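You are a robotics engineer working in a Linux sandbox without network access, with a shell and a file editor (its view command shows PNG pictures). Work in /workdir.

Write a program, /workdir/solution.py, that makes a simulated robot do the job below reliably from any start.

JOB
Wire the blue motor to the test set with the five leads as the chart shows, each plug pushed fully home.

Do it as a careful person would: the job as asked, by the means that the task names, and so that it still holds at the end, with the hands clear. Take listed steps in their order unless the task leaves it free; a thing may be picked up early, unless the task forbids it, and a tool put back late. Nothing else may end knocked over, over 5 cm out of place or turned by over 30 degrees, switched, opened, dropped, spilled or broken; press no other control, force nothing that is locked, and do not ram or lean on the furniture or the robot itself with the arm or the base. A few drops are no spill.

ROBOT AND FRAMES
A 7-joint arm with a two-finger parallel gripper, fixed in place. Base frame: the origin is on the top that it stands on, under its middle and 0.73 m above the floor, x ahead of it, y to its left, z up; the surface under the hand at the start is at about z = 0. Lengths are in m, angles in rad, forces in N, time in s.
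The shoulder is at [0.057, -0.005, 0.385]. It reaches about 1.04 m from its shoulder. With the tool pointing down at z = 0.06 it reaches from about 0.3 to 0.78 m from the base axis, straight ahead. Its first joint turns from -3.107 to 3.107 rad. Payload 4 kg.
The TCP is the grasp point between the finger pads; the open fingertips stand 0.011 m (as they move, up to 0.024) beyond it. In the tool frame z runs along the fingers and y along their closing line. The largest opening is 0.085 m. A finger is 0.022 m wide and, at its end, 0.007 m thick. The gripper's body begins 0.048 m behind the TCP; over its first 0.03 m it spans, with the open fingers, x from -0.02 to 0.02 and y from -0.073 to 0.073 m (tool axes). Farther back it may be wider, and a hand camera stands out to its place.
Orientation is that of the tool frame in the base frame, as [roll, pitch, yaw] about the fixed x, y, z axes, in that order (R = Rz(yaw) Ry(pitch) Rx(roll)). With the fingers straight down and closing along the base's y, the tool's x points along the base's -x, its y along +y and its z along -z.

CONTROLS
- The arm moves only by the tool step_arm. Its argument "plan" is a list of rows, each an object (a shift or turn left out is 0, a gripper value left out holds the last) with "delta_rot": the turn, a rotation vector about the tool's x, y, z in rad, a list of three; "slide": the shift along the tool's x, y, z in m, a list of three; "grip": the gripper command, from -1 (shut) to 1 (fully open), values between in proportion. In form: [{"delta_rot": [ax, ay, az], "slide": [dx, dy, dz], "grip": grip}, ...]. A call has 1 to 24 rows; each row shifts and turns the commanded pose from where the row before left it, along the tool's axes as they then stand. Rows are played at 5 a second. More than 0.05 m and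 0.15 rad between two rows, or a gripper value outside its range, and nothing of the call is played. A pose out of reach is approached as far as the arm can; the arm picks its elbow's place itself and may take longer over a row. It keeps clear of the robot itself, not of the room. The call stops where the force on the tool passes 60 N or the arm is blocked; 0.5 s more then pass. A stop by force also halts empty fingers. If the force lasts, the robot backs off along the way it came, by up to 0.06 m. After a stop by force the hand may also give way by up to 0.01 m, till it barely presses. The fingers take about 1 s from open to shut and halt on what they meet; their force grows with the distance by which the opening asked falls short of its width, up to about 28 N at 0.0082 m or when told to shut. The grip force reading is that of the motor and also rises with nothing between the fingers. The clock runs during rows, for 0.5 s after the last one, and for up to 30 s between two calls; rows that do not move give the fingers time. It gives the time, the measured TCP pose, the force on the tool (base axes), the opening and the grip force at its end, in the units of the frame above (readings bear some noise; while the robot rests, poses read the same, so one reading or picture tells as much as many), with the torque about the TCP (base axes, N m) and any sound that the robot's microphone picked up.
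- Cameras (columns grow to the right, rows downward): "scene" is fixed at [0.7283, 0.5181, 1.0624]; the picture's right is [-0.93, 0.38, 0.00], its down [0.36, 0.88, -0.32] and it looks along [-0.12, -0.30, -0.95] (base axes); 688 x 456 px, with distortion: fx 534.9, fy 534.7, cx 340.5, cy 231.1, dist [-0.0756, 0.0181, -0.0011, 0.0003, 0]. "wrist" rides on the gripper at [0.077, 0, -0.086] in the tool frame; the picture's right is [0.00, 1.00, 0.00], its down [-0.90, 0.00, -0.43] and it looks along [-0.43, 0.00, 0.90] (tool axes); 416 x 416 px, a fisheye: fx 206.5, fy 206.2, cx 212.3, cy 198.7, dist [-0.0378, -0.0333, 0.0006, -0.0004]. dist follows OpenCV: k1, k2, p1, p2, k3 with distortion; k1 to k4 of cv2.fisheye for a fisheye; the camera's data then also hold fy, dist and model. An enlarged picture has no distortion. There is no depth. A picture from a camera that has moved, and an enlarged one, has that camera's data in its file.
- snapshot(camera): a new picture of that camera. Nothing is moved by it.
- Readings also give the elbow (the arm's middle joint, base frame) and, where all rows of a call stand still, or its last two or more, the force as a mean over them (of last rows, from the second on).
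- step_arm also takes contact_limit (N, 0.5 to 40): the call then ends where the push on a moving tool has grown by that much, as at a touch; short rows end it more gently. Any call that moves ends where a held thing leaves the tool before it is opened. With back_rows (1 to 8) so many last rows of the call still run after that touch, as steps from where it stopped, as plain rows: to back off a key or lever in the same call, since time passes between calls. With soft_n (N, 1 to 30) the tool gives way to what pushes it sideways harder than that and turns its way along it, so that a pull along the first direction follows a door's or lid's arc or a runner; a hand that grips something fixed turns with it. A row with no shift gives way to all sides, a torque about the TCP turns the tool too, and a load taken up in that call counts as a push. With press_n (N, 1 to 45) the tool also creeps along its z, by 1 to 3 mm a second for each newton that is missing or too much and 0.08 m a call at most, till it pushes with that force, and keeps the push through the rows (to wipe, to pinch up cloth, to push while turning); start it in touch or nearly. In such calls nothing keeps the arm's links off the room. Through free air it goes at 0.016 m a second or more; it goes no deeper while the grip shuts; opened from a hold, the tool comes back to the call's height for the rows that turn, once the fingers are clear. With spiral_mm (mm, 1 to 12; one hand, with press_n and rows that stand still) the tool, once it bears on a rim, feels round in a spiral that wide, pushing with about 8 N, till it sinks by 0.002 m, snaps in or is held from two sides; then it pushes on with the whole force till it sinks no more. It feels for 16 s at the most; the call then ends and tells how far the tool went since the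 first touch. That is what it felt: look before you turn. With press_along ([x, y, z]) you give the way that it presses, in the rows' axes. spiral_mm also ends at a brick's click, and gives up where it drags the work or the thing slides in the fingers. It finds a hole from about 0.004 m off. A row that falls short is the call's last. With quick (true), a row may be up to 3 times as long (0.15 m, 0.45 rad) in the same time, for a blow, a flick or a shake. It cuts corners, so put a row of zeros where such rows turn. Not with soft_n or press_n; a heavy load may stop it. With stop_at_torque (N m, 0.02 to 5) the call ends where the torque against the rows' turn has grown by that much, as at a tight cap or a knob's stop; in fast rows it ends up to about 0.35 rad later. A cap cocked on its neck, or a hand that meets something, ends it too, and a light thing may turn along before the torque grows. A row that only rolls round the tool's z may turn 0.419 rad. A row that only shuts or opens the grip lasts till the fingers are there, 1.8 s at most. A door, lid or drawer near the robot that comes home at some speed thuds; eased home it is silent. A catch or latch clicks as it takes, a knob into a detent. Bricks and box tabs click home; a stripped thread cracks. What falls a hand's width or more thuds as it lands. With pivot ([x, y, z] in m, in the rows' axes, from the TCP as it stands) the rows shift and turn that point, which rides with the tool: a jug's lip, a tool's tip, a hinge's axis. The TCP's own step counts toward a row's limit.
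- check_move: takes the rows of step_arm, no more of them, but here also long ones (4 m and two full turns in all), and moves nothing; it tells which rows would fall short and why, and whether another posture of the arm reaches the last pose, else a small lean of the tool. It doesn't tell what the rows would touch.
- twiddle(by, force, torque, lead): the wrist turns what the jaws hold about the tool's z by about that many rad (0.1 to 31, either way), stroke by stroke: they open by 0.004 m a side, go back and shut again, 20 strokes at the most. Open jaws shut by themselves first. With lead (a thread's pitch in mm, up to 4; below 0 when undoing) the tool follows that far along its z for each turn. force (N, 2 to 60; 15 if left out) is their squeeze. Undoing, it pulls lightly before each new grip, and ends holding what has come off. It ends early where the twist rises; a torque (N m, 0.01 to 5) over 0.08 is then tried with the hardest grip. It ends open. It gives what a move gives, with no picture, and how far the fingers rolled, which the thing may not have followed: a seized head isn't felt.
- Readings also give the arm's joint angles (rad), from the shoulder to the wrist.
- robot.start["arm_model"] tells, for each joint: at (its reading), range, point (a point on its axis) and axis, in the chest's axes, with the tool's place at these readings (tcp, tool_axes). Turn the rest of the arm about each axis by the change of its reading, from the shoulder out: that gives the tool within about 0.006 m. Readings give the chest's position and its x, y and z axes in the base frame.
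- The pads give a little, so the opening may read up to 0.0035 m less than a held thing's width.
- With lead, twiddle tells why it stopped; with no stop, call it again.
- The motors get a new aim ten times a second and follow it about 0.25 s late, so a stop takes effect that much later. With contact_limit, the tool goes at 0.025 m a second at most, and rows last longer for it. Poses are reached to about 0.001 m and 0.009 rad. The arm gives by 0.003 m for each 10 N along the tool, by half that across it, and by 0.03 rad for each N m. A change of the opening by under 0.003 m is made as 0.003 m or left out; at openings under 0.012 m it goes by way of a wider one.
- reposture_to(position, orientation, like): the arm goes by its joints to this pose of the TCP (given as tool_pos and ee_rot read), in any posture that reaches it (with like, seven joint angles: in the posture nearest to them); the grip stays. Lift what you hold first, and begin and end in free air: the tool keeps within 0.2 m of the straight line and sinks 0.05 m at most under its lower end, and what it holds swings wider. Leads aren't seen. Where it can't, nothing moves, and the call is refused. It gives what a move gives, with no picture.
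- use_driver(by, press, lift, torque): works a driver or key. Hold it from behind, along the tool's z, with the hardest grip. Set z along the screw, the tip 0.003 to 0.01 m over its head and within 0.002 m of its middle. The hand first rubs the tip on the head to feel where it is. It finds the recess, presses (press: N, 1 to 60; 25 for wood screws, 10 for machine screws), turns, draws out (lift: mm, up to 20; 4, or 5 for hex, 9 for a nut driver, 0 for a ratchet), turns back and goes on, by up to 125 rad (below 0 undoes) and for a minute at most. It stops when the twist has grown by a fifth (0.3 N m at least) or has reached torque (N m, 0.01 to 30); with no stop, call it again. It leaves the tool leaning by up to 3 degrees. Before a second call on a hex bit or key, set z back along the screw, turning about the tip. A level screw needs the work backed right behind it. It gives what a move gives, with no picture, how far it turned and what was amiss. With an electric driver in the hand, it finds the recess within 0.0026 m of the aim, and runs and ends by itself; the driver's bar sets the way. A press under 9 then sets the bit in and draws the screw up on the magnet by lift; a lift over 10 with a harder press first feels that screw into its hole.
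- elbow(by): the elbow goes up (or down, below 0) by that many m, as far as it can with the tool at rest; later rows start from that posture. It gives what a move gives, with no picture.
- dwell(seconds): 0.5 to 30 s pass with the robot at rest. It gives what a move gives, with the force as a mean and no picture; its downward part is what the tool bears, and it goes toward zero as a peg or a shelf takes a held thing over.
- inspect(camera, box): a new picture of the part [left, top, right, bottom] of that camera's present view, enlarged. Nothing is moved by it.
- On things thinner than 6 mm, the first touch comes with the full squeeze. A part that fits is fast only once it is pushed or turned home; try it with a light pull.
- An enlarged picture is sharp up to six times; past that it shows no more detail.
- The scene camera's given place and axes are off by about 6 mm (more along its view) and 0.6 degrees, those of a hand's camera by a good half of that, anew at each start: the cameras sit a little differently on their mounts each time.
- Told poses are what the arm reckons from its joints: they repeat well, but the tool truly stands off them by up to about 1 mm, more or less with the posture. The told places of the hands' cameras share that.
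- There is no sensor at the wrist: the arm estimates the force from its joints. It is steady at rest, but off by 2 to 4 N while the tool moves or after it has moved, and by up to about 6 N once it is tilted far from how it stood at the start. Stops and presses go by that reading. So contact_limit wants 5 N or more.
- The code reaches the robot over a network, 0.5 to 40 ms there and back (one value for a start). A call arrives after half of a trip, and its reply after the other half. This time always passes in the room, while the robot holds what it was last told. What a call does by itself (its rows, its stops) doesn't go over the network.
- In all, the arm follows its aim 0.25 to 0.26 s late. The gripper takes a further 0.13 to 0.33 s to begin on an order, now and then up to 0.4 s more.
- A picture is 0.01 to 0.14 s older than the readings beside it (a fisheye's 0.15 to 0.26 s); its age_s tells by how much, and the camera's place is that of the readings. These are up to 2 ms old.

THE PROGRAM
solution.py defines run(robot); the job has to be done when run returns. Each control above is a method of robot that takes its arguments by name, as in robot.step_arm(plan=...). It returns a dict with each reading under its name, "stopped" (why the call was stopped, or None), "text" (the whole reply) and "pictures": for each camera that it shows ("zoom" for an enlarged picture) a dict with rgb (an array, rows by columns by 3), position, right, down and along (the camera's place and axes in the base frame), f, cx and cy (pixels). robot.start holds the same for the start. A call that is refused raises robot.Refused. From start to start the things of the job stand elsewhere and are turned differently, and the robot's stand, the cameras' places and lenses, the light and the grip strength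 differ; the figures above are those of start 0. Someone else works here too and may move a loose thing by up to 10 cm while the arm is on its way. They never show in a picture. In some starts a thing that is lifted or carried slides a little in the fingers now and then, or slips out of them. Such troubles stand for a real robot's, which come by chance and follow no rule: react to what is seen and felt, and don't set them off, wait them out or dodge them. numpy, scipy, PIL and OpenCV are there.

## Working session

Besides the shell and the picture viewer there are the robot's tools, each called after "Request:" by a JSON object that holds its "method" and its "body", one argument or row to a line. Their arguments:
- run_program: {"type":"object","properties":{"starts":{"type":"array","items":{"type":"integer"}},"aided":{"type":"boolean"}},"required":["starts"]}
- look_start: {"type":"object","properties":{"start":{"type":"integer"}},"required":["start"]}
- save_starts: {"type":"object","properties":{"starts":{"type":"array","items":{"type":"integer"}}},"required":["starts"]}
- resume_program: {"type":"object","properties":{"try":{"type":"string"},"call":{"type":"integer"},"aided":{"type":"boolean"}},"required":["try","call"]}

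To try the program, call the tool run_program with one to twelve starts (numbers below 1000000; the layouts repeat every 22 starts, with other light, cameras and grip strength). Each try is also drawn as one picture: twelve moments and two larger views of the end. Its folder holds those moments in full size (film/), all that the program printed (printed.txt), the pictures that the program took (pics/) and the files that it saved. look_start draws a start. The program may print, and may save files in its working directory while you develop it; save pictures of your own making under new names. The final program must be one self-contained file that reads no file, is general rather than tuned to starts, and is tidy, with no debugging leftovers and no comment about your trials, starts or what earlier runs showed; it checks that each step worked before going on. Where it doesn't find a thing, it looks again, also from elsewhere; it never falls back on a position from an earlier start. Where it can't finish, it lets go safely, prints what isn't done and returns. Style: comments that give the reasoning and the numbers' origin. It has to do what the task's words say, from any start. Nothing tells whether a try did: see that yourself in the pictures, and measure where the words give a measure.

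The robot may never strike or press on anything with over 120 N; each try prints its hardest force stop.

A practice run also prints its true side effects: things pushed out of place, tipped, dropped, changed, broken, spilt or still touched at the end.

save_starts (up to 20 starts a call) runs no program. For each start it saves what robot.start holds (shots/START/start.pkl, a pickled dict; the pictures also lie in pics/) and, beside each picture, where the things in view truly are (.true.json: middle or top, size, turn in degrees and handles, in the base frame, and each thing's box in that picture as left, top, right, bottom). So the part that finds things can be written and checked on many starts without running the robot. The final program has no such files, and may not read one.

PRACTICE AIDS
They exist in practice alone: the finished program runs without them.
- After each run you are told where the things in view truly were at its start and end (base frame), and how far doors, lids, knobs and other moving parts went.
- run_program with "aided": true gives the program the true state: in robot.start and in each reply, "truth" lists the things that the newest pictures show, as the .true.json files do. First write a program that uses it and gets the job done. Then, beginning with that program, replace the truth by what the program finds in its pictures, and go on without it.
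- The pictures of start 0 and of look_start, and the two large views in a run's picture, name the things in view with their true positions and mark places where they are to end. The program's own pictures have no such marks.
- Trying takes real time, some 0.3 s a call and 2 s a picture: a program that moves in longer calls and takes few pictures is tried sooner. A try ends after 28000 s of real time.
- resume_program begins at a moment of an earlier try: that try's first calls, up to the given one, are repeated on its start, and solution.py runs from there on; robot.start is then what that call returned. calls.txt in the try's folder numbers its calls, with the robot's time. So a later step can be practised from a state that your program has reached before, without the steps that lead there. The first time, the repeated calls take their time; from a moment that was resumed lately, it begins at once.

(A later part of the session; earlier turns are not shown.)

View /workdir/runs/014_start0/film.png

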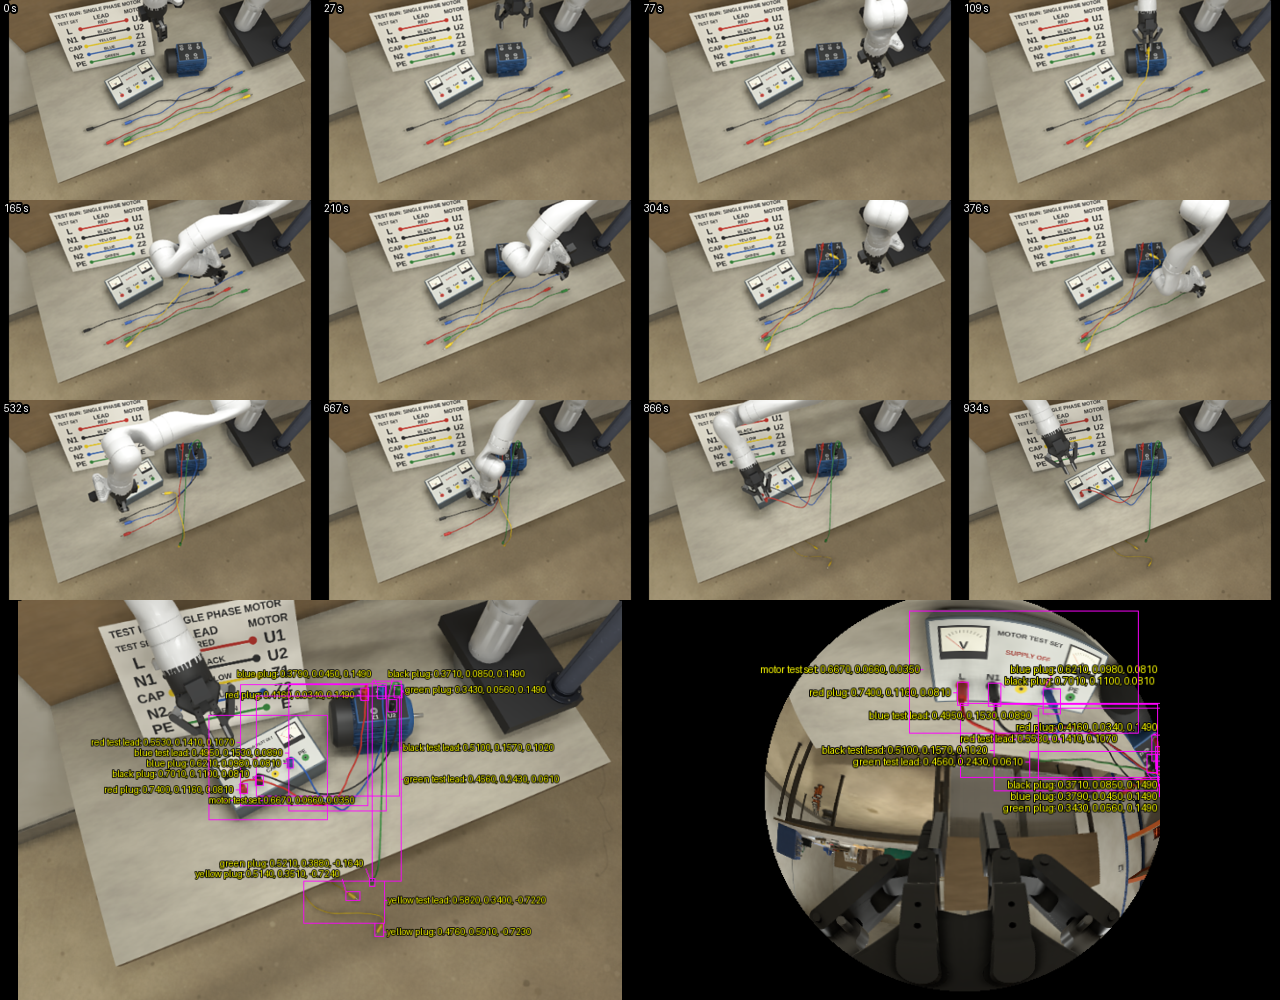

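```bash
cd /workdir && ls && wc -l src/*.py && cat src/a_base.py
```

```text
__pycache__
build.sh
dbg.sh
dev.py
exp.py
hand.py
lib.py
mont.py
ortho.py
ov.py
pics
rec.py
runs
shots
show.py
sol.py
solution.py
src
start0
t.py
v
  422 src/a_base.py
  195 src/b_see.py
  206 src/c_plugs.py
  195 src/d_job.py
  289 src/e_job.py
 1307 total
"""Wire the blue motor to the test set with the five leads.

The plugs lie flat but go in upright.  Each is therefore gripped with the hand
leaning back over its cable; a quarter turn later the plug hangs pin down, with
the hand leaning behind the sockets and the cable falling away to the front.
Everything is found with the wrist camera, whose mount is first measured on the
socket rings.  Poses are 4 x 4 matrices; lengths are in m, angles in rad.
"""
import functools
import itertools

import cv2
import numpy as np
from scipy.optimize import least_squares
from scipy.spatial.transform import Rotation

rad = np.radians
UP = np.array([0.0, 0.0, 1.0])

# The chart: lead colour -> (test set socket, motor socket).  The order suits the
# motor: the hand leans over its back row, so the front row (Z1, U2) comes first,
# and cables run off toward the test set, so that side of each row comes first.
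CHART = {"yellow": ("CAP", "Z1"), "black": ("N1", "U2"), "red": ("L", "U1"),
         "blue": ("N2", "Z2"), "green": ("PE", "E")}

# Device frames sit in the middle of the socket panel: u (x) along the socket rows,
# v (y) toward the front, z up.  Sizes were measured in enlarged pictures.
MOTOR_SOCKETS = {"U1": (0.038, -0.018), "Z2": (0.0, -0.018), "E": (-0.038, -0.018),
                 "Z1": (0.019, 0.018), "U2": (-0.019, 0.018)}
SET_SOCKETS = {"L": (0.08, 0.037), "N1": (0.04, 0.037), "CAP": (0.0, 0.037),
               "N2": (-0.04, 0.037), "PE": (-0.08, 0.037)}
MOTOR_HEIGHT, SET_HEIGHT = 0.138, 0.070
RING_RADIUS = 0.0085

# A plug's frame sits on the front face of its eight-sided body, z along the pin.
PLUG_RADIUS, BODY, TAPER, PIN = 0.0065, 0.0296, 0.01, 0.016
CABLE_LENGTH, CABLE_RADIUS = 0.58, 0.002

# Tool frame: the camera is on its +x side.  Nearly shut, the pads end 0.024 m
# beyond the TCP; they are 0.022 m wide and 0.007 m thick there.
TIP_Z, PAD_HALF, PAD_THICK = 0.024, 0.011, 0.007
CAMERA_AT = np.array([0.077, 0.0, -0.086])
FULL_GAP = 0.085
# Angle between tool and pin.  At 42 degrees the hand clears the table by 0.04 m at
# the pick-up, and the camera clears the panel by as much at the socket.
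SLANT = rad(42)


class Trouble(Exception):
    """A step didn't work; the caller looks again and makes a new attempt."""


# ---------------------------------------------------------------- geometry

def turn(vector):
    return Rotation.from_rotvec(vector).as_matrix()


def rotvec(matrix):
    return Rotation.from_matrix(matrix).as_rotvec()


def frame(position=(0, 0, 0), rotation=np.eye(3)):
    pose = np.eye(4)
    pose[:3, :3], pose[:3, 3] = rotation, position
    return pose


def flat_frame(x, y, z, yaw):
    return frame((x, y, z), turn(UP * yaw))


def nudge(change):
    """The small motion given by three shifts and a rotation vector."""
    return frame(change[:3], turn(change[3:]))


def inverse(pose):
    return frame(-pose[:3, :3].T @ pose[:3, 3], pose[:3, :3].T)


def apply(pose, points):
    return np.asarray(points, float) @ pose[:3, :3].T + pose[:3, 3]


def shifted(pose, shift):
    return frame(pose[:3, 3] + shift, pose[:3, :3])


def raised_to(pose, z):
    return shifted(pose, UP * max(0.0, z - pose[2, 3]))


def blend(a, b, part):
    between = turn(part * rotvec(a[:3, :3].T @ b[:3, :3]))
    return frame(a[:3, 3] + part * (b[:3, 3] - a[:3, 3]), a[:3, :3] @ between)


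def apart(a, b):
    """Distance and angle between two poses."""
    return np.linalg.norm(b[:3, 3] - a[:3, 3]), np.linalg.norm(rotvec(a[:3, :3].T @ b[:3, :3]))


def in_steps(start, way, step=0.04, angle=0.13):
    """The poses after `start` on straight lines through `way`."""
    poses = []
    for a, b in zip([start] + list(way), way):
        distance, swing = apart(a, b)
        count = int(max(1, np.ceil(distance / step), np.ceil(swing / angle)))
        poses += [blend(a, b, (i + 1) / count) for i in range(count)]
    return poses


def bearing(vector):
    return np.arctan2(vector[1], vector[0])


def wrap(angle):
    return (angle + np.pi) % (2 * np.pi) - np.pi


def hand_rotation(side, tilt):
    """Fingers down with the camera toward the bearing `side`, then tilted that way."""
    return turn(UP * side) @ np.diag([1.0, -1.0, -1.0]) @ turn([0, tilt, 0])


def lying_plug(x, y, yaw, z=PLUG_RADIUS):
    """A plug flat on the bench, with its x up and its pin toward the bearing `yaw`."""
    return frame((x, y, z), hand_rotation(yaw, np.pi / 2))


# ---------------------------------------------------------------- what the hand can hit

@functools.lru_cache(maxsize=None)
def hand_points(gap):
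    """Points on the hand's outline, 0.01 m apart or less, in the tool frame."""
    inner = gap / 2
    # Blocks as (x from, x to, y from, y to, z from, z to), mirrored in y; taken from
    # side and front views of the hand.
    blocks = [(-PAD_HALF, PAD_HALF, inner, inner + PAD_THICK, 0.014, TIP_Z),
              (-PAD_HALF, PAD_HALF, inner, inner + 0.013, -0.015, 0.014),
              (-0.015, 0.015, inner, inner + 0.034, -0.030, -0.015),
              (-0.015, 0.015, inner, 0.050 + inner / 2, -0.048, -0.030),
              (-0.016, 0.016, 0.0, 0.065 + inner / 5, -0.085, -0.048),
              (-0.021, 0.021, 0.0, 0.043, -0.103, -0.060),
              (-0.055, -0.032, 0.0, 0.022, -0.127, -0.084),     # box opposite the camera
              (0.063, 0.099, 0.0, 0.014, -0.120, -0.084),       # camera
              (0.035, 0.079, 0.0, 0.047, -0.167, -0.139)]       # vision module
    points = []
    for block in blocks:
        axes = [np.linspace(a, b, int(np.ceil((b - a) / 0.01)) + 1)
                for a, b in zip(block[::2], block[1::2])]
        grid = np.array(list(itertools.product(*axes)))
        on_face = np.isclose(grid, block[::2]) | np.isclose(grid, block[1::2])
        points += [grid[on_face.sum(1) >= 2] * (1, side, 1) for side in (1, -1)]
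    around = np.linspace(0, 2 * np.pi, 16, endpoint=False)
    points += [np.c_[0.039 * np.cos(around), 0.039 * np.sin(around), np.full(16, z)]
               for z in np.arange(-0.103, -0.26, -0.015)]
    return np.vstack(points)


class Box:
    def __init__(self, pose, low, high):
        low, high = np.array(low, float), np.array(high, float)
        self.pose = pose @ frame((low + high) / 2)
        self.half = (high - low) / 2

    def distance(self, points):
        out = np.abs((points - self.pose[:3, 3]) @ self.pose[:3, :3]) - self.half
        return np.linalg.norm(np.maximum(out, 0), axis=-1) + np.minimum(out.max(-1), 0)

    def corners(self):
        return apply(self.pose, self.half * list(itertools.product((-1, 1), repeat=3)))


def finger_boxes(pose, gap):
    """Boxes that hold all that the camera sees of the hand; opening draws the tips back."""
    tip = TIP_Z + 0.002 - 0.013 * (gap / FULL_GAP) ** 2
    blocks = [((-0.013, gap / 2 - 0.002, -0.02), (0.013, gap / 2 + 0.015, tip)),
              ((-0.02, gap / 2 - 0.012, -0.09), (0.02, 0.08, tip - 0.036)),
              ((-0.03, 0.0, -0.12), (0.03, 0.08, -0.045))]
    return [Box(pose @ frame(rotation=turn(UP * half)), low, high) for low, high in blocks for half in (0, np.pi)]


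def clearance(boxes, points):
    return np.min([box.distance(points) for box in boxes], axis=0)


def hand_clearance(boxes, poses, gap):
    """For each tool pose, the least distance from the hand to the boxes."""
    poses = np.asarray(poses)
    points = hand_points(round(gap, 3)) @ poses[:, :3, :3].transpose(0, 2, 1) + poses[:, None, :3, 3]
    return clearance(boxes, points).min(1)


# The robot's own stand (plate and pole) is fixed in the base frame.
STAND = [Box(frame(), (-0.10, -0.135, 0.0), (0.135, 0.225, 0.105)),
         Box(frame(), (-0.085, 0.135, 0.1), (-0.025, 0.195, 1.2))]
BENCH = Box(frame(), (-2, -2, -1), (2, 2, 0))


class Device:
    """The motor or the test set: its pose, its sockets and which of them are wired."""

    def __init__(self, name, height, sockets, solids):
        self.name, self.height, self.sockets, self.solids = name, height, sockets, solids
        self.pose = None
        self.wired = {}

    def socket(self, name):
        return self.pose @ frame((*self.sockets[name], 0))

    def boxes(self):
        return [Box(self.pose, low, high) for low, high in self.solids]

    def plug_boxes(self):
        """Seated plugs with the stiff first bit of their cables."""
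        return [Box(self.socket(name), (-0.007, -0.007, 0), (0.007, 0.007, 0.055))
                for name in self.wired]


def new_motor():
    return Device("motor", MOTOR_HEIGHT, MOTOR_SOCKETS, [
        ((-0.058, -0.045, -0.04), (0.058, 0.045, 0.0)),           # terminal box
        ((-0.085, -0.058, -0.138), (0.113, 0.058, -0.045)),       # body, lower part
        ((-0.085, -0.042, -0.05), (0.113, 0.042, -0.02)),         # body, upper part
        ((-0.054, -0.062, -0.138), (0.054, 0.062, -0.128)),       # feet
        ((-0.114, -0.007, -0.086), (-0.08, 0.007, -0.071))])      # shaft


def new_test_set():
    return Device("test set", SET_HEIGHT, SET_SOCKETS, [((-0.12, -0.07, -0.07), (0.12, 0.07, 0.0))])


# ---------------------------------------------------------------- the arm

class ArmModel:
    """Kinematics for many postures at once, to foresee where straight moves lead."""

    def __init__(self, start):
        model, chest = start["arm_model"], np.array(start["chest position"])
        self.at = np.array(model["at"])
        self.low, self.high = np.array(model["range"]).T
        self.points = np.array(model["point"]) + chest
        self.axes = np.array(model["axis"]) / np.linalg.norm(model["axis"], axis=1)[:, None]
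        self.tool = frame(np.array(model["tcp"]) + chest,
                          Rotation.from_matrix(np.array(model["tool_axes"]).T).as_matrix())

    def forward(self, q):
        """Tool position and rotation, and each joint's point and axis."""
        rotation, shift = np.tile(np.eye(3), (len(q), 1, 1)), np.zeros((len(q), 3))
        points, axes = [], []
        for point, axis, angle in zip(self.points, self.axes, (q - self.at).T):
            points.append(rotation @ point + shift)
            axes.append(rotation @ axis)
            rotation = rotation @ turn(angle[:, None] * axis)
            shift = points[-1] - rotation @ point
        return (rotation @ self.tool[:3, 3] + shift, rotation @ self.tool[:3, :3],
                np.stack(points, 1), np.stack(axes, 1))

    def solve(self, q, pose, rounds):
        """Least joint motion to the pose, as the robot does it; also tells who got there."""
        for _ in range(rounds):
            position, rotation, points, axes = self.forward(q)
            # Angles count as the arc that they make at 0.3 m, the length of the hand.
            error = np.c_[pose[:3, 3] - position, 0.3 * rotvec(pose[:3, :3] @ rotation.transpose(0, 2, 1))]
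            jacobian = np.concatenate([np.cross(axes, position[:, None] - points), 0.3 * axes], 2)
            normal = jacobian.transpose(0, 2, 1) @ jacobian + 2e-4 * np.eye(6)
            step = (jacobian @ np.linalg.solve(normal, error[..., None]))[..., 0]
            step *= 0.4 / np.maximum(0.4, np.abs(step).max(1, keepdims=True))
            q = np.clip(q + step, self.low, self.high)
        return q, np.linalg.norm(error, axis=1) < 0.002

    def room(self, q, boxes):
        """Clearance of the links (0.05 m thick), and margin to the joints' ends."""
        points = self.forward(q)[2]
        links = np.stack([points[:, a] + part * (points[:, b] - points[:, a])
                          for a, b in ((2, 3), (3, 5), (5, 6)) for part in (0.25, 0.5, 0.75, 1.0)], 1)
        # A straight elbow is an end, too: the arm's reach ends there.
        margin = np.minimum(np.minimum(q - self.low, self.high - q).min(1), 0.7 * (np.abs(q[:, 3]) - 0.2))
        return clearance(boxes, links).min(1) - 0.05, margin

    def follow(self, q, poses, boxes):
        """Postures at the end of the poses, and each run's merit (-inf where it fails)."""
        q, merit = q.copy(), np.full(len(q), np.inf)
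        for pose in poses:
            alive = np.flatnonzero(merit > -np.inf)
            if not len(alive):
                break
            ahead, there = self.solve(q[alive], pose, 4)
            free, margin = self.room(ahead, boxes)
            # A leap of a joint means a singular posture, where the real arm may go another way.
            leap = np.abs(ahead - q[alive]).max(1)
            good = there & (free > 0.012) & (margin > 0.06) & (leap < 0.55)
            here = np.minimum.reduce([free / 0.08, margin / 0.35, (0.6 - leap) / 0.3, np.ones(len(alive))])
            merit[alive] = np.minimum(merit[alive], np.where(good, here, -np.inf))
            q[alive] = ahead
        return q, merit

    def postures(self, pose):
        """A spread of postures for the pose: elbow swung either way, wrist flipped or not."""
        toward = bearing(pose[:3, 3] - 0.3 * pose[:3, 2])
        seeds = np.array([(toward + 0.55 * swing, 0.8, swing, 1.5, roll, bend, spin)
                          for swing in (-1.2, -0.6, 0.0, 0.6, 1.2) for roll in (-2.2, 0.0, 2.2)
                          for bend in (-1.0, 1.0) for spin in (-2.0, 0.0, 2.0)])
        q, there = self.solve(seeds, pose, 25)
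        return q[there & (q[:, 1] > -0.3)]


class Arm:
    """The robot's controls in terms of poses."""

    def __init__(self, robot):
        self.robot = robot
        self.reading = robot.start
        self.model = ArmModel(robot.start)

    @property
    def pose(self):
        return frame(self.reading["tool_pos"], Rotation.from_euler("xyz", self.reading["ee_rot"]).as_matrix())

    @property
    def joints(self):
        return np.array([self.reading["joint angles"]])

    @property
    def gap(self):
        return self.reading["finger_gap"]

    @property
    def force(self):
        return np.array(self.reading["contact_force"])

    @staticmethod
    def rows(poses):
        steps = [inverse(a) @ b for a, b in zip(poses, poses[1:])]
        return [{"slide": step[:3, 3].tolist(), "delta_rot": rotvec(step[:3, :3]).tolist()} for step in steps]

    def play(self, rows, **options):
        """Play rows; False if the call was stopped."""
        self.reading = self.robot.step_arm(plan=rows, **options)
        return not self.reading["stopped"]

    def attempt(self, way, step=0.04, angle=0.13, **options):
        """Go through the poses on straight lines; False if the arm was stopped on the way."""
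        rows = self.rows([self.pose] + in_steps(self.pose, way, step, angle))
        return all(self.play(rows[i:i + 24], **options) for i in range(0, len(rows), 24))

    def move(self, way, **options):
        if not self.attempt(way, **options):
            raise Trouble(f"the arm stopped: {self.reading['stopped']}")
        distance, angle = apart(self.pose, way[-1])
        if distance > 0.008 or angle > 0.05:
            raise Trouble("the arm fell short")

    def settle_at(self, pose, within=0.0006):
        """Move, then take out what joint friction leaves (about 0.001 m)."""
        for _ in range(4):
            self.move([pose], step=0.02)
            if apart(self.pose, pose)[0] < within:
                break

    def reaches(self, way):
        """The robot's own verdict on a way from here; it knows its body better than the model."""
        return not self.robot.check_move(plan=self.rows([self.pose] + list(way))).get("would fall short")

    def open_to(self, gap):
        self.play([{"grip": 2 * gap / FULL_GAP - 1}])

    def rest(self, seconds=0.5):
        self.reading = self.robot.dwell(seconds=seconds)

    def reposture(self, pose, joints):
        angles = Rotation.from_matrix(pose[:3, :3]).as_euler("xyz")
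        try:
            self.reading = self.robot.reposture_to(position=pose[:3, 3].tolist(), orientation=angles.tolist(),
                                                   like=joints.tolist())
        except self.robot.Refused:
            return False
        if self.reading["stopped"]:
            raise Trouble(f"the arm stopped: {self.reading['stopped']}")
        return True

    def plan(self, way, boxes, least):
        """Ways to get from here to way[0] in a posture that does all the rest with the `least` merit.

        Yields postures for way[0], best first; None stands for a straight move.
        """
        model, rest = self.model, way[:1] + in_steps(way[0], way[1:])
        there = in_steps(self.pose, way[:1])
        q, merit = model.follow(self.joints, there, boxes)
        is_open = merit[0] > 0.2 and hand_clearance(boxes, there, self.gap).min() > 0.01
        straight_merit = model.follow(q, rest, boxes)[1][0] if is_open else -np.inf
        if straight_merit > max(least, 0.5):
            yield None
        q = model.postures(way[0])
        merit = model.follow(q, rest, boxes)[1]
        q, merit = q[merit > least], merit[merit > least]
        if len(q):
            # Among equals: the elbow high, and little way to go.
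            merit += 0.5 * model.forward(q)[2][:, 3, 2] - 0.02 * np.abs(q - self.joints).sum(1)
            yield from itertools.islice((q[i] for i in np.argsort(-merit) if self.swing_is_clear(q[i], boxes)), 4)
        if least < straight_merit <= 0.5:
            yield None

    def swing_is_clear(self, joints, boxes):
        """Whether a move by joints from here to that posture keeps off everything."""
        q = self.joints + np.linspace(0, 1, 25)[1:, None] * (joints - self.joints)
        position, rotation = self.model.forward(q)[:2]
        poses = [frame(p, r) for p, r in zip(position, rotation)]
        return self.model.room(q, boxes)[0].min() > 0.015 and hand_clearance(boxes, poses, self.gap).min() > 0.015

    def travel(self, way, boxes, least=0.0):
        """Go to way[0] by the first of the planned choices that the robot agrees with."""
        for joints in self.plan(way, boxes, least):
            if joints is None:
                if self.reaches(way):
                    self.move(way[:1])
                    return True
            elif self.reposture(way[0], joints) and (len(way) == 1 or self.reaches(way[1:])):
                return True
        return False
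```

```bash
cd /workdir && cat src/b_see.py src/c_plugs.py
```

```text
# ---------------------------------------------------------------- pictures

class Picture:
    """A picture with its camera; `mount` corrects the told camera pose."""

    def __init__(self, data, mount):
        self.data, self.rgb = data, data["rgb"].astype(np.float32)
        axes = np.array([data["right"], data["down"], data["along"]]).T
        self.told = frame(data["position"], Rotation.from_matrix(axes).as_matrix())
        self.pose = self.told @ mount
        self.focal = np.array([data["f"], data.get("fy", data["f"])])
        self.centre = np.array([data["cx"], data["cy"]])

    def project(self, points):
        local = (np.asarray(points, float) - self.pose[:3, 3]) @ self.pose[:3, :3]
        off_axis = np.hypot(local[..., 0], local[..., 1]) + 1e-9
        angle = np.arctan2(off_axis, local[..., 2])
        if self.data.get("model") == "fisheye":
            radius = angle * np.polyval([*self.data["dist"][::-1], 1], angle ** 2)
        else:
            radius = np.tan(angle)
        radius = np.where(angle < 1.15, radius, 50.0)      # the lens's circle ends at 66 degrees
        return local[..., :2] * (radius / off_axis)[..., None] * self.focal + self.centre

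    def rays(self, pixels):
        """Directions in the camera's frame; for enlarged pictures, which have no distortion."""
        return np.c_[(pixels - self.centre) / self.focal, np.ones(len(pixels))]

    def shows(self, points):
        pixels = self.project(points)
        return np.all((pixels > 1) & (pixels < np.array(self.rgb.shape[1::-1]) - 2), axis=-1)

    def sample(self, points, image=None):
        """The picture (or an image of its size) at a two-dimensional array of points."""
        pixels = self.project(points).astype(np.float32)
        return cv2.remap(self.rgb if image is None else image, pixels[..., 0], pixels[..., 1], cv2.INTER_LINEAR)


def plane_grid(pose, half_u, half_v, pitch):
    """Points on a frame's x-y plane: columns along its x, rows along its y."""
    u, v = np.meshgrid(*[np.arange(-round(h / pitch), round(h / pitch) + 1) * pitch for h in (half_u, half_v)])
    return apply(pose, np.dstack([u, v, np.zeros_like(u)]))


def meet_plane(camera, rays, plane):
    """Where a camera's rays meet a frame's x-y plane, in that frame."""
    local = inverse(plane) @ camera
    directions = rays @ local[:3, :3].T
    return local[:2, 3] - directions[:, :2] * (local[2, 3] / directions[:, 2:])


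# ---------------------------------------------------------------- finding the panels

PAINT = {"red": (190, 50, 45), "black": (45, 45, 45), "yellow": (220, 190, 45),
         "blue": (50, 90, 180), "green": (60, 140, 70)}


def panel_sketch(device, pitch):
    """A drawing of a panel from above, with the grid of plane_grid."""
    is_motor = device.name == "motor"
    u, v = plane_grid(frame(), *((0.058, 0.046) if is_motor else (0.114, 0.064)), pitch)[..., :2].transpose(2, 0, 1)

    def patch(u0, v0, half_u, half_v):
        return (np.abs(u - u0) < half_u) & (np.abs(v - v0) < half_v)

    sketch = np.zeros(u.shape + (3,), np.float32)
    if is_motor:
        sketch[:] = (45, 85, 135)
        sketch[patch(0, 0, 0.055, 0.043)] = 60
    else:
        sketch[:] = 200
        for side in (-1, 1):        # the two meters: a dark frame round a light dial
            sketch[patch(side * 0.079, -0.032, 0.028, 0.025)] = 50
            sketch[patch(side * 0.079, -0.036, 0.025, 0.017)] = 205
    for colour, (set_socket, motor_socket) in CHART.items():
        u0, v0 = device.sockets[motor_socket if is_motor else set_socket]
        sketch[np.hypot(u - u0, v - v0) < RING_RADIUS] = 160 if is_motor else PAINT[colour]
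    return cv2.GaussianBlur(sketch, (0, 0), 0.8)


def match_panel(picture, device, centre, reach, yaws):
    """The panel's likeliest pose within `reach` of `centre`, and the correlation there."""
    pitch = 0.003
    sketch = panel_sketch(device, pitch)
    half = reach + 0.13
    top = cv2.GaussianBlur(picture.sample(plane_grid(frame((*centre[:2], device.height)), half, half, pitch / 2)),
                           (0, 0), 1.0)
    size = 2 * round(half / pitch) + 1
    best = (-1.0, None)
    for yaw in yaws:
        axes = 2 * turn(UP * yaw)[:2, :2]
        to_top = np.c_[axes, (len(top) - 1) / 2 - axes @ np.full(2, (size - 1) / 2)]
        turned = cv2.warpAffine(top, to_top, (size, size), flags=cv2.INTER_LINEAR | cv2.WARP_INVERSE_MAP,
                                borderValue=(128, 128, 128))
        # A faint chequer keeps the correlation finite where the picture is blank.
        turned[::2, ::2] += 8
        _, score, _, corner = cv2.minMaxLoc(cv2.matchTemplate(turned, sketch, cv2.TM_CCOEFF_NORMED))
        if score > best[0]:
            middle = (np.array(corner) + (np.array(sketch.shape[1::-1]) - size) / 2) * pitch
            best = (score, flat_frame(*centre[:2], device.height, yaw) @ frame((*middle, 0)))
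    return best


def ring_rays(picture, socket, reach):
    """Camera rays to the outer edge of the socket ring within `reach` of a pose, or None."""
    pitch = 0.0004
    if not picture.shows(socket[:3, 3]):
        return None
    grid = plane_grid(socket, reach + 0.011, reach + 0.011, pitch)
    # Square roots even out the contrast between lit and shaded parts.
    tones = np.sqrt(picture.rgb)
    top = cv2.GaussianBlur(picture.sample(grid, tones), (0, 0), 1.0)
    du, dv = cv2.Sobel(top, cv2.CV_32F, 1, 0), cv2.Sobel(top, cv2.CV_32F, 0, 1)
    # Each place votes with the slope across a circle round it; the sum is taken with
    # its sign, as a ring differs from the panel in the same way all round.
    span = 2 * round(reach / pitch) + 1
    around = np.linspace(0, 2 * np.pi, 48, endpoint=False)
    spokes = np.c_[np.cos(around), np.sin(around)]
    votes = np.zeros((span, span, 3), np.float32)
    for spoke in spokes:
        column, row = np.round((len(top) - span) / 2 + spoke * RING_RADIUS / pitch).astype(int)
        window = np.s_[row:row + span, column:column + span]
        votes += np.clip(spoke[0] * du[window] + spoke[1] * dv[window], -5, 5)
    row, column = np.unravel_index(np.linalg.norm(votes, axis=2).argmax(), (span, span))
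    contrast = votes[row, column] / (np.linalg.norm(votes[row, column]) + 1e-6)
    middle = (np.array([column, row]) - (span - 1) / 2) * pitch

    radii = RING_RADIUS + np.linspace(-0.002, 0.002, 41)
    local = middle + spokes[:, None] * radii[:, None]
    points = apply(socket, np.dstack([local, np.zeros(local.shape[:2])]))
    profile = picture.sample(points) @ contrast
    slope = np.gradient(cv2.GaussianBlur(profile, (0, 1), 2.5), axis=1)
    peak = slope[:, 3:-3].argmax(1) + 3
    before, at, after = (slope[np.arange(len(peak)), peak + k] for k in (-1, 0, 1))
    radius = radii[peak] + 1e-4 * np.clip((after - before) / (2 * (2 * at - before - after) + 1e-6), -1, 1)
    edge = middle + spokes * radius[:, None]
    clear = (at > max(0.5, 0.3 * np.median(at))) & picture.shows(points[:, -1])
    keep = clear
    for tolerance in (0.001, 0.0005, 0.0003):       # shed what doesn't lie on one circle
        if keep.sum() < 26:
            return None
        basis = np.c_[spokes, np.ones(len(spokes))]
        keep = clear & (np.abs(basis @ np.linalg.lstsq(basis[keep], radius[keep], rcond=None)[0] - radius) < tolerance)
    if keep.sum() < 26 or abs(np.mean(radius[keep]) - RING_RADIUS) > 0.0009:
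        return None
    return picture.rays(picture.project(apply(socket, np.c_[edge[keep], np.zeros(keep.sum())])))


def find_rings(picture, device, reach):
    rings = {name: ring_rays(picture, device.socket(name), reach) for name in device.sockets if name not in device.wired}
    return {name: rays for name, rays in rings.items() if rays is not None}


def ring_misfit(camera, panel, sockets, rings):
    return np.concatenate([np.linalg.norm(meet_plane(camera, rays, panel) - sockets[name], axis=1) - RING_RADIUS
                           for name, rays in rings.items()])


def fit_panel(picture, device, rings, slack):
    """The panel pose that puts the rings where they are seen, and the misfit that is left.

    `slack` is how far it may be from the known one: three shifts, three turns.
    """
    def misfit(change):
        return ring_misfit(picture.pose, device.pose @ nudge(change * slack), device.sockets, rings)

    # Edge points are good to 0.0001 m, but neighbours share their errors.
    fit = least_squares(lambda change: np.r_[misfit(change) / 0.0003, change], np.zeros(6), loss="soft_l1")
    return device.pose @ nudge(fit.x * slack), np.sqrt(np.mean(misfit(fit.x) ** 2))


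def calibrate(sightings):
    """The camera's mount and the devices' poses that explain all (picture, device, rings)."""
    devices = list(dict.fromkeys(device for _, device, _ in sightings))
    # Scales of the unknowns: the mount is told to about 0.0035 m and 0.006 rad; a device
    # stands on the bench, or with one side on a cable; told tool poses are good to 0.0005 m.
    mount_scale = np.r_[[0.0035] * 3, [0.006] * 3]
    device_scale = np.array([0.02, 0.02, 0.002, 0.005, 0.01, 0.1])
    view_scale = np.r_[[0.0004] * 3, [0.001] * 3]

    def unpack(x):
        x = x.reshape(-1, 6)
        poses = {device: flat_frame(*device.pose[:2, 3], device.height, bearing(device.pose[:3, 0]))
                 @ nudge(row * device_scale) for device, row in zip(devices, x[1:])}
        return nudge(x[0] * mount_scale), poses, x[1 + len(devices):]

    def misfit(x):
        mount, poses, views = unpack(x)
        return np.concatenate([
            ring_misfit(picture.told @ mount @ nudge(view * view_scale), poses[device], device.sockets, rings) / 0.0003
            for (picture, device, rings), view in zip(sightings, views)] + [x])

    return unpack(least_squares(misfit, np.zeros(6 * (1 + len(devices) + len(sightings)))).x)[:2]


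# ---------------------------------------------------------------- finding plugs

# Hue (degrees) and strength of each lead's colour, as log ratios to the grey bench;
# in these terms light and colour cast drop out.
TINTS = {"red": (1, 0.75), "yellow": (56, 0.85), "green": (131, 0.43), "blue": (-143, 0.71)}
BODY_MIDDLE = np.array([0.0, 0.0, -BODY / 2])


def ramp(value, zero, one):
    return np.clip((value - zero) / (one - zero), 0, 1).astype(np.float32)


def plug_patch(across, along):
    """Points in a plug's middle plane, in its frame."""
    return np.array([(0, y, z) for z in along for y in across])


def hidden(eye, points, boxes):
    """Which of the points lie behind one of the boxes."""
    covered = np.zeros(np.shape(points)[:-1], bool)
    for box in boxes:
        start = apply(inverse(box.pose), eye)
        sight = apply(inverse(box.pose), points) - start + 1e-9
        a, b = (-box.half - start) / sight, (box.half - start) / sight
        covered |= np.maximum(np.minimum(a, b).max(-1), 0) < np.minimum(np.maximum(a, b).min(-1), 1)
    return covered


def climb(score, reach, rounds):
    """The small motion (shifts, rotation vector) with the best score, on ever finer grids."""
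    reach = np.array(reach, float)
    grid = np.array(list(itertools.product(*[np.linspace(-1, 1, 5) if r else [0] for r in reach])))
    best = np.zeros(6)
    for level in range(rounds):
        trials = best + grid * reach / 2 ** level
        best = trials[score(trials).argmax()]
    return best


def moved(plug, changes, points):
    """Points of a plug, for each of several small motions about its body's middle."""
    turned = (points - BODY_MIDDLE) @ turn(changes[:, 3:]).transpose(0, 2, 1)
    return apply(plug, turned + BODY_MIDDLE + changes[:, None, :3])


def after(plug, change):
    return plug @ frame(BODY_MIDDLE) @ nudge(change) @ frame(-BODY_MIDDLE)


def outline(plug, eye, side_length):
    """Points on the body's edges as seen from `eye`, and directions across them.

    These are its sides for `side_length` from the front, its front rim and its rear rim.
    """
    eye = apply(inverse(plug), eye)
    angles = np.arange(8) * np.pi / 4 + np.pi / 8
    angles = angles[np.argsort(wrap(angles - bearing(eye)))]
    corners = np.c_[np.cos(angles), np.sin(angles), np.zeros(8)] * PLUG_RADIUS / np.cos(np.pi / 8)
    aside = wrap(bearing((eye - corners).T) - bearing(eye))
    first, last = aside.argmax(), aside.argmin()
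    across = np.cross(UP, eye) / np.hypot(*eye[:2])
    sides = [corners[k] - UP * back for k in (first, last) for back in np.arange(0.002, side_length, 0.0015)]
    near, far = corners[first:last + 1], np.vstack([corners[last:], corners[:first + 1]])
    # From behind, the near half of the front rim is the outline; from in front, the far half.
    rims = [a + part * (b - a) for rim in (near if eye[2] < 0 else far, near - UP * BODY)
            for a, b in zip(rim, rim[1:]) for part in np.linspace(0.1, 0.9, 5)]
    return np.array(sides + rims), np.array([across] * len(sides) + [UP] * len(rims))


def edge_strengths(picture, plug, side_length, width):
    """A function that tells, for small motions of the plug, the contrast at each outline point."""
    points, across = outline(plug, picture.pose[:3, 3], side_length)
    pixel = np.linalg.norm(plug[:3, 3] - picture.pose[:3, 3]) / picture.focal[0]
    width = max(width, 1.5 * pixel)
    smooth = cv2.GaussianBlur(np.sqrt(picture.rgb), (0, 0), 0.6 * width / pixel)

    def strengths(changes):
        one, other = (picture.sample(moved(plug, changes, points + side * width * across), smooth) for side in (-1, 1))
        # The root keeps a few strong foreign edges from outvoting the many right ones.
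        return np.sqrt(np.linalg.norm(one - other, axis=2))

    return strengths


def fit_outline(picture, plug, reach, side_length=BODY):
    """The pose within about `reach` at which the plug's outline lies on the picture's edges."""
    for width, part in ((0.0008, 1.0), (0.0003, 0.3)):
        strengths = edge_strengths(picture, plug, side_length, width)
        plug = after(plug, climb(lambda changes: strengths(changes).sum(1), np.array(reach) * part, 4))
    return plug


def fit_held(picture, plug):
    """Where a plug really is that should be at that pose between the pads.

    The pads leave it free to slide and to swing in their plane.  The camera lies in that
    plane, so it sees the swing only as a change of length.  A shift in depth that explains
    the length puts the pin's tip where the swing does, within a tenth; so shifts will do.
    """
    ray = apply(inverse(plug), picture.pose[:3, 3]) - BODY_MIDDLE
    changes = np.array([np.r_[depth * ray / np.linalg.norm(ray) + UP * along, 0, 0, 0]
                        for depth in np.arange(-0.008, 0.0081, 0.001) for along in np.arange(-0.01, 0.0101, 0.0004)])
    # The sides mirror in the pads, so only their first 0.007 m count.
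    rims = edge_strengths(picture, plug, 0.0, 0.0004)(changes).reshape(len(changes), 2, -1).mean(2)
    plug = after(plug, changes[rims.prod(1).argmax()])
    return fit_outline(picture, plug, (0.001, 0.0008, 0.0005, 0, 0, 0), side_length=0.007)


class Plug:
    """A plug that lies loose, and the view in which it was seen."""

    def __init__(self, colour, pose, likeness, view):
        self.colour, self.pose, self.likeness, self.view = colour, pose, likeness, view
        self.middle = apply(pose, BODY_MIDDLE)
        self.yaw = bearing(pose[:3, 2])

    def boxes(self):
        return [Box(self.pose, (-PLUG_RADIUS, -PLUG_RADIUS, -BODY - 0.002), (PLUG_RADIUS, PLUG_RADIUS, 0)),
                Box(self.pose, (-PLUG_RADIUS, -0.003, -BODY - TAPER), (0.003, 0.003, PIN))]


class BenchView:
    """A picture of the bench, as maps of how much each pixel looks like each lead."""

    def __init__(self, picture, centre, radius, boxes):
        self.picture, self.boxes = picture, boxes
        self.grid = plane_grid(frame((*centre[:2], PLUG_RADIUS)), radius, radius, 0.002)
        self.in_sight = self.sees(self.grid)
        # The bench is the lightest large thing there; the floor and shadows are darker.
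        colours = picture.sample(self.grid)[self.in_sight]
        colours = colours if len(colours) > 100 else picture.rgb.reshape(-1, 3)
        colours = colours[np.argsort(colours.sum(1))]
        white = np.median(colours[len(colours) * 7 // 10:len(colours) * 19 // 20], axis=0)
        red, green, blue = np.log((cv2.GaussianBlur(picture.rgb, (0, 0), 0.6) + 4) / (white + 4)).transpose(2, 0, 1)
        tint = (2 * red - green - blue) / np.sqrt(6) + 1j * (green - blue) / np.sqrt(2)
        self.paint = {colour: ramp(np.abs(tint) / strength, 0.25, 0.7)
                      * ramp(np.abs(wrap(np.angle(tint) - rad(hue))), rad(32), rad(18))
                      for colour, (hue, strength) in TINTS.items()}
        # Black is told from shadow by being narrow: darker than all within 0.01 m of it.
        dark = -(red + green + blue) / 3 * ramp(np.abs(tint), 0.33, 0.2)
        width = 2 * round(0.01 * picture.focal[0] / np.linalg.norm(picture.pose[:3, 3] - centre)) + 1
        narrow = cv2.morphologyEx(dark.astype(np.float32), cv2.MORPH_TOPHAT, np.ones((width, width)))
        self.paint["black"] = ramp(narrow, 0.2, 0.75)

    def sees(self, points):
        return self.picture.shows(points) & ~hidden(self.picture.pose[:3, 3], points, self.boxes)

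    def shares(self, colour, plug, changes):
        """The share of that colour in the body's two halves, and in four patches round it."""
        along = np.linspace(-BODY + 0.003, -0.003, 8)
        patches = [plug_patch([y], along) for y in (-0.004, 0.004, -0.0105, 0.0105)]
        patches += [plug_patch([-0.006, -0.005, 0.005, 0.006], z) for z in ((0.005, 0.008), (-0.036, -0.038))]
        paint = self.picture.sample(moved(plug, changes, np.vstack(patches)), self.paint[colour])
        return paint.reshape(len(changes), 6, -1).mean(2)

    def plug_near(self, colour, spot):
        """The likeliest plug of that colour with its body at about the spot."""
        def contrast(changes):
            shares = self.shares(colour, pose, changes)
            return shares[:, :2].mean(1) - shares[:, 2:].mean(1)

        pose = lying_plug(*spot[:2], 0.0) @ frame(-BODY_MIDDLE)
        shifts = np.arange(-0.009, 0.01, 0.003)
        coarse = np.array([(0, y, z, yaw, 0, 0) for y in shifts for z in shifts for yaw in rad(np.arange(0, 180, 15))])
        pose = after(pose, coarse[contrast(coarse).argmax()])
        pose = after(pose, climb(contrast, (0, 0.002, 0.004, 0.15, 0, 0), 3))
        # The colour goes on at the cable's end, and stops at the pin's.
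        tail = plug_patch(np.linspace(-0.004, 0.004, 7), -BODY - np.linspace(0.004, 0.028, 9))
        ends = np.array([np.zeros(6), (0, 0, 0, np.pi, 0, 0)])
        cable = self.picture.sample(moved(pose, ends, tail), self.paint[colour]).reshape(2, 9, 7).max(2).mean(1)
        pose = after(pose, ends[cable.argmax()])
        shares = self.shares(colour, pose, np.zeros((1, 6)))[0]
        return Plug(colour, pose, shares[:2].min() - (shares[2:].max() + shares[2:].mean()) / 2, self)

    def plugs(self):
        """All loose plugs in sight, the likeliest first."""
        found = []
        for colour, paint in self.paint.items():
            top = self.picture.sample(self.grid, paint)
            # Blobs as wide as a plug: blurred by 0.005 m, less blurred by 0.014 m.
            blobs = (cv2.GaussianBlur(top, (0, 0), 2.5) - cv2.GaussianBlur(top, (0, 0), 7)) * self.in_sight
            peaks = (blobs > 0.22) & (blobs == cv2.dilate(blobs, np.ones((7, 7))))
            found += [self.plug_near(colour, spot) for spot in self.grid[peaks][np.argsort(-blobs[peaks])[:16]]]
        plugs = []
        for plug in sorted(found, key=lambda plug: -plug.likeness):
            twin = any(other.colour == plug.colour and np.linalg.norm(other.middle - plug.middle) < 0.035 for other in plugs)
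            if plug.likeness > 0.45 and not twin:
                plugs.append(plug)
        return plugs

    def paint_at(self, points, but=None):
        """How much the points look like any lead, or any `but` the one of that colour."""
        return self.picture.sample(points, np.max([paint for colour, paint in self.paint.items() if colour != but], 0))

    def clutter(self, plug, across, along, but=None):
        """The most lead colour in a patch given in a lying plug's frame."""
        return self.paint_at(apply(plug, plug_patch(across, along))[None], but).max()

    def bare_radius(self, points, but):
        """How far the bench is seen to be bare round the points, but for one lead."""
        bare = self.in_sight & (self.paint_at(self.grid, but) < 0.4)
        radius = cv2.distanceTransform(np.pad(bare, 1).astype(np.uint8), cv2.DIST_L2, 5) * 0.002
        cells = np.clip(np.round((points - self.grid[0, 0])[..., :2] / 0.002).astype(int) + 1, 0, len(radius) - 1)
        return radius[cells[..., 1], cells[..., 0]]
```

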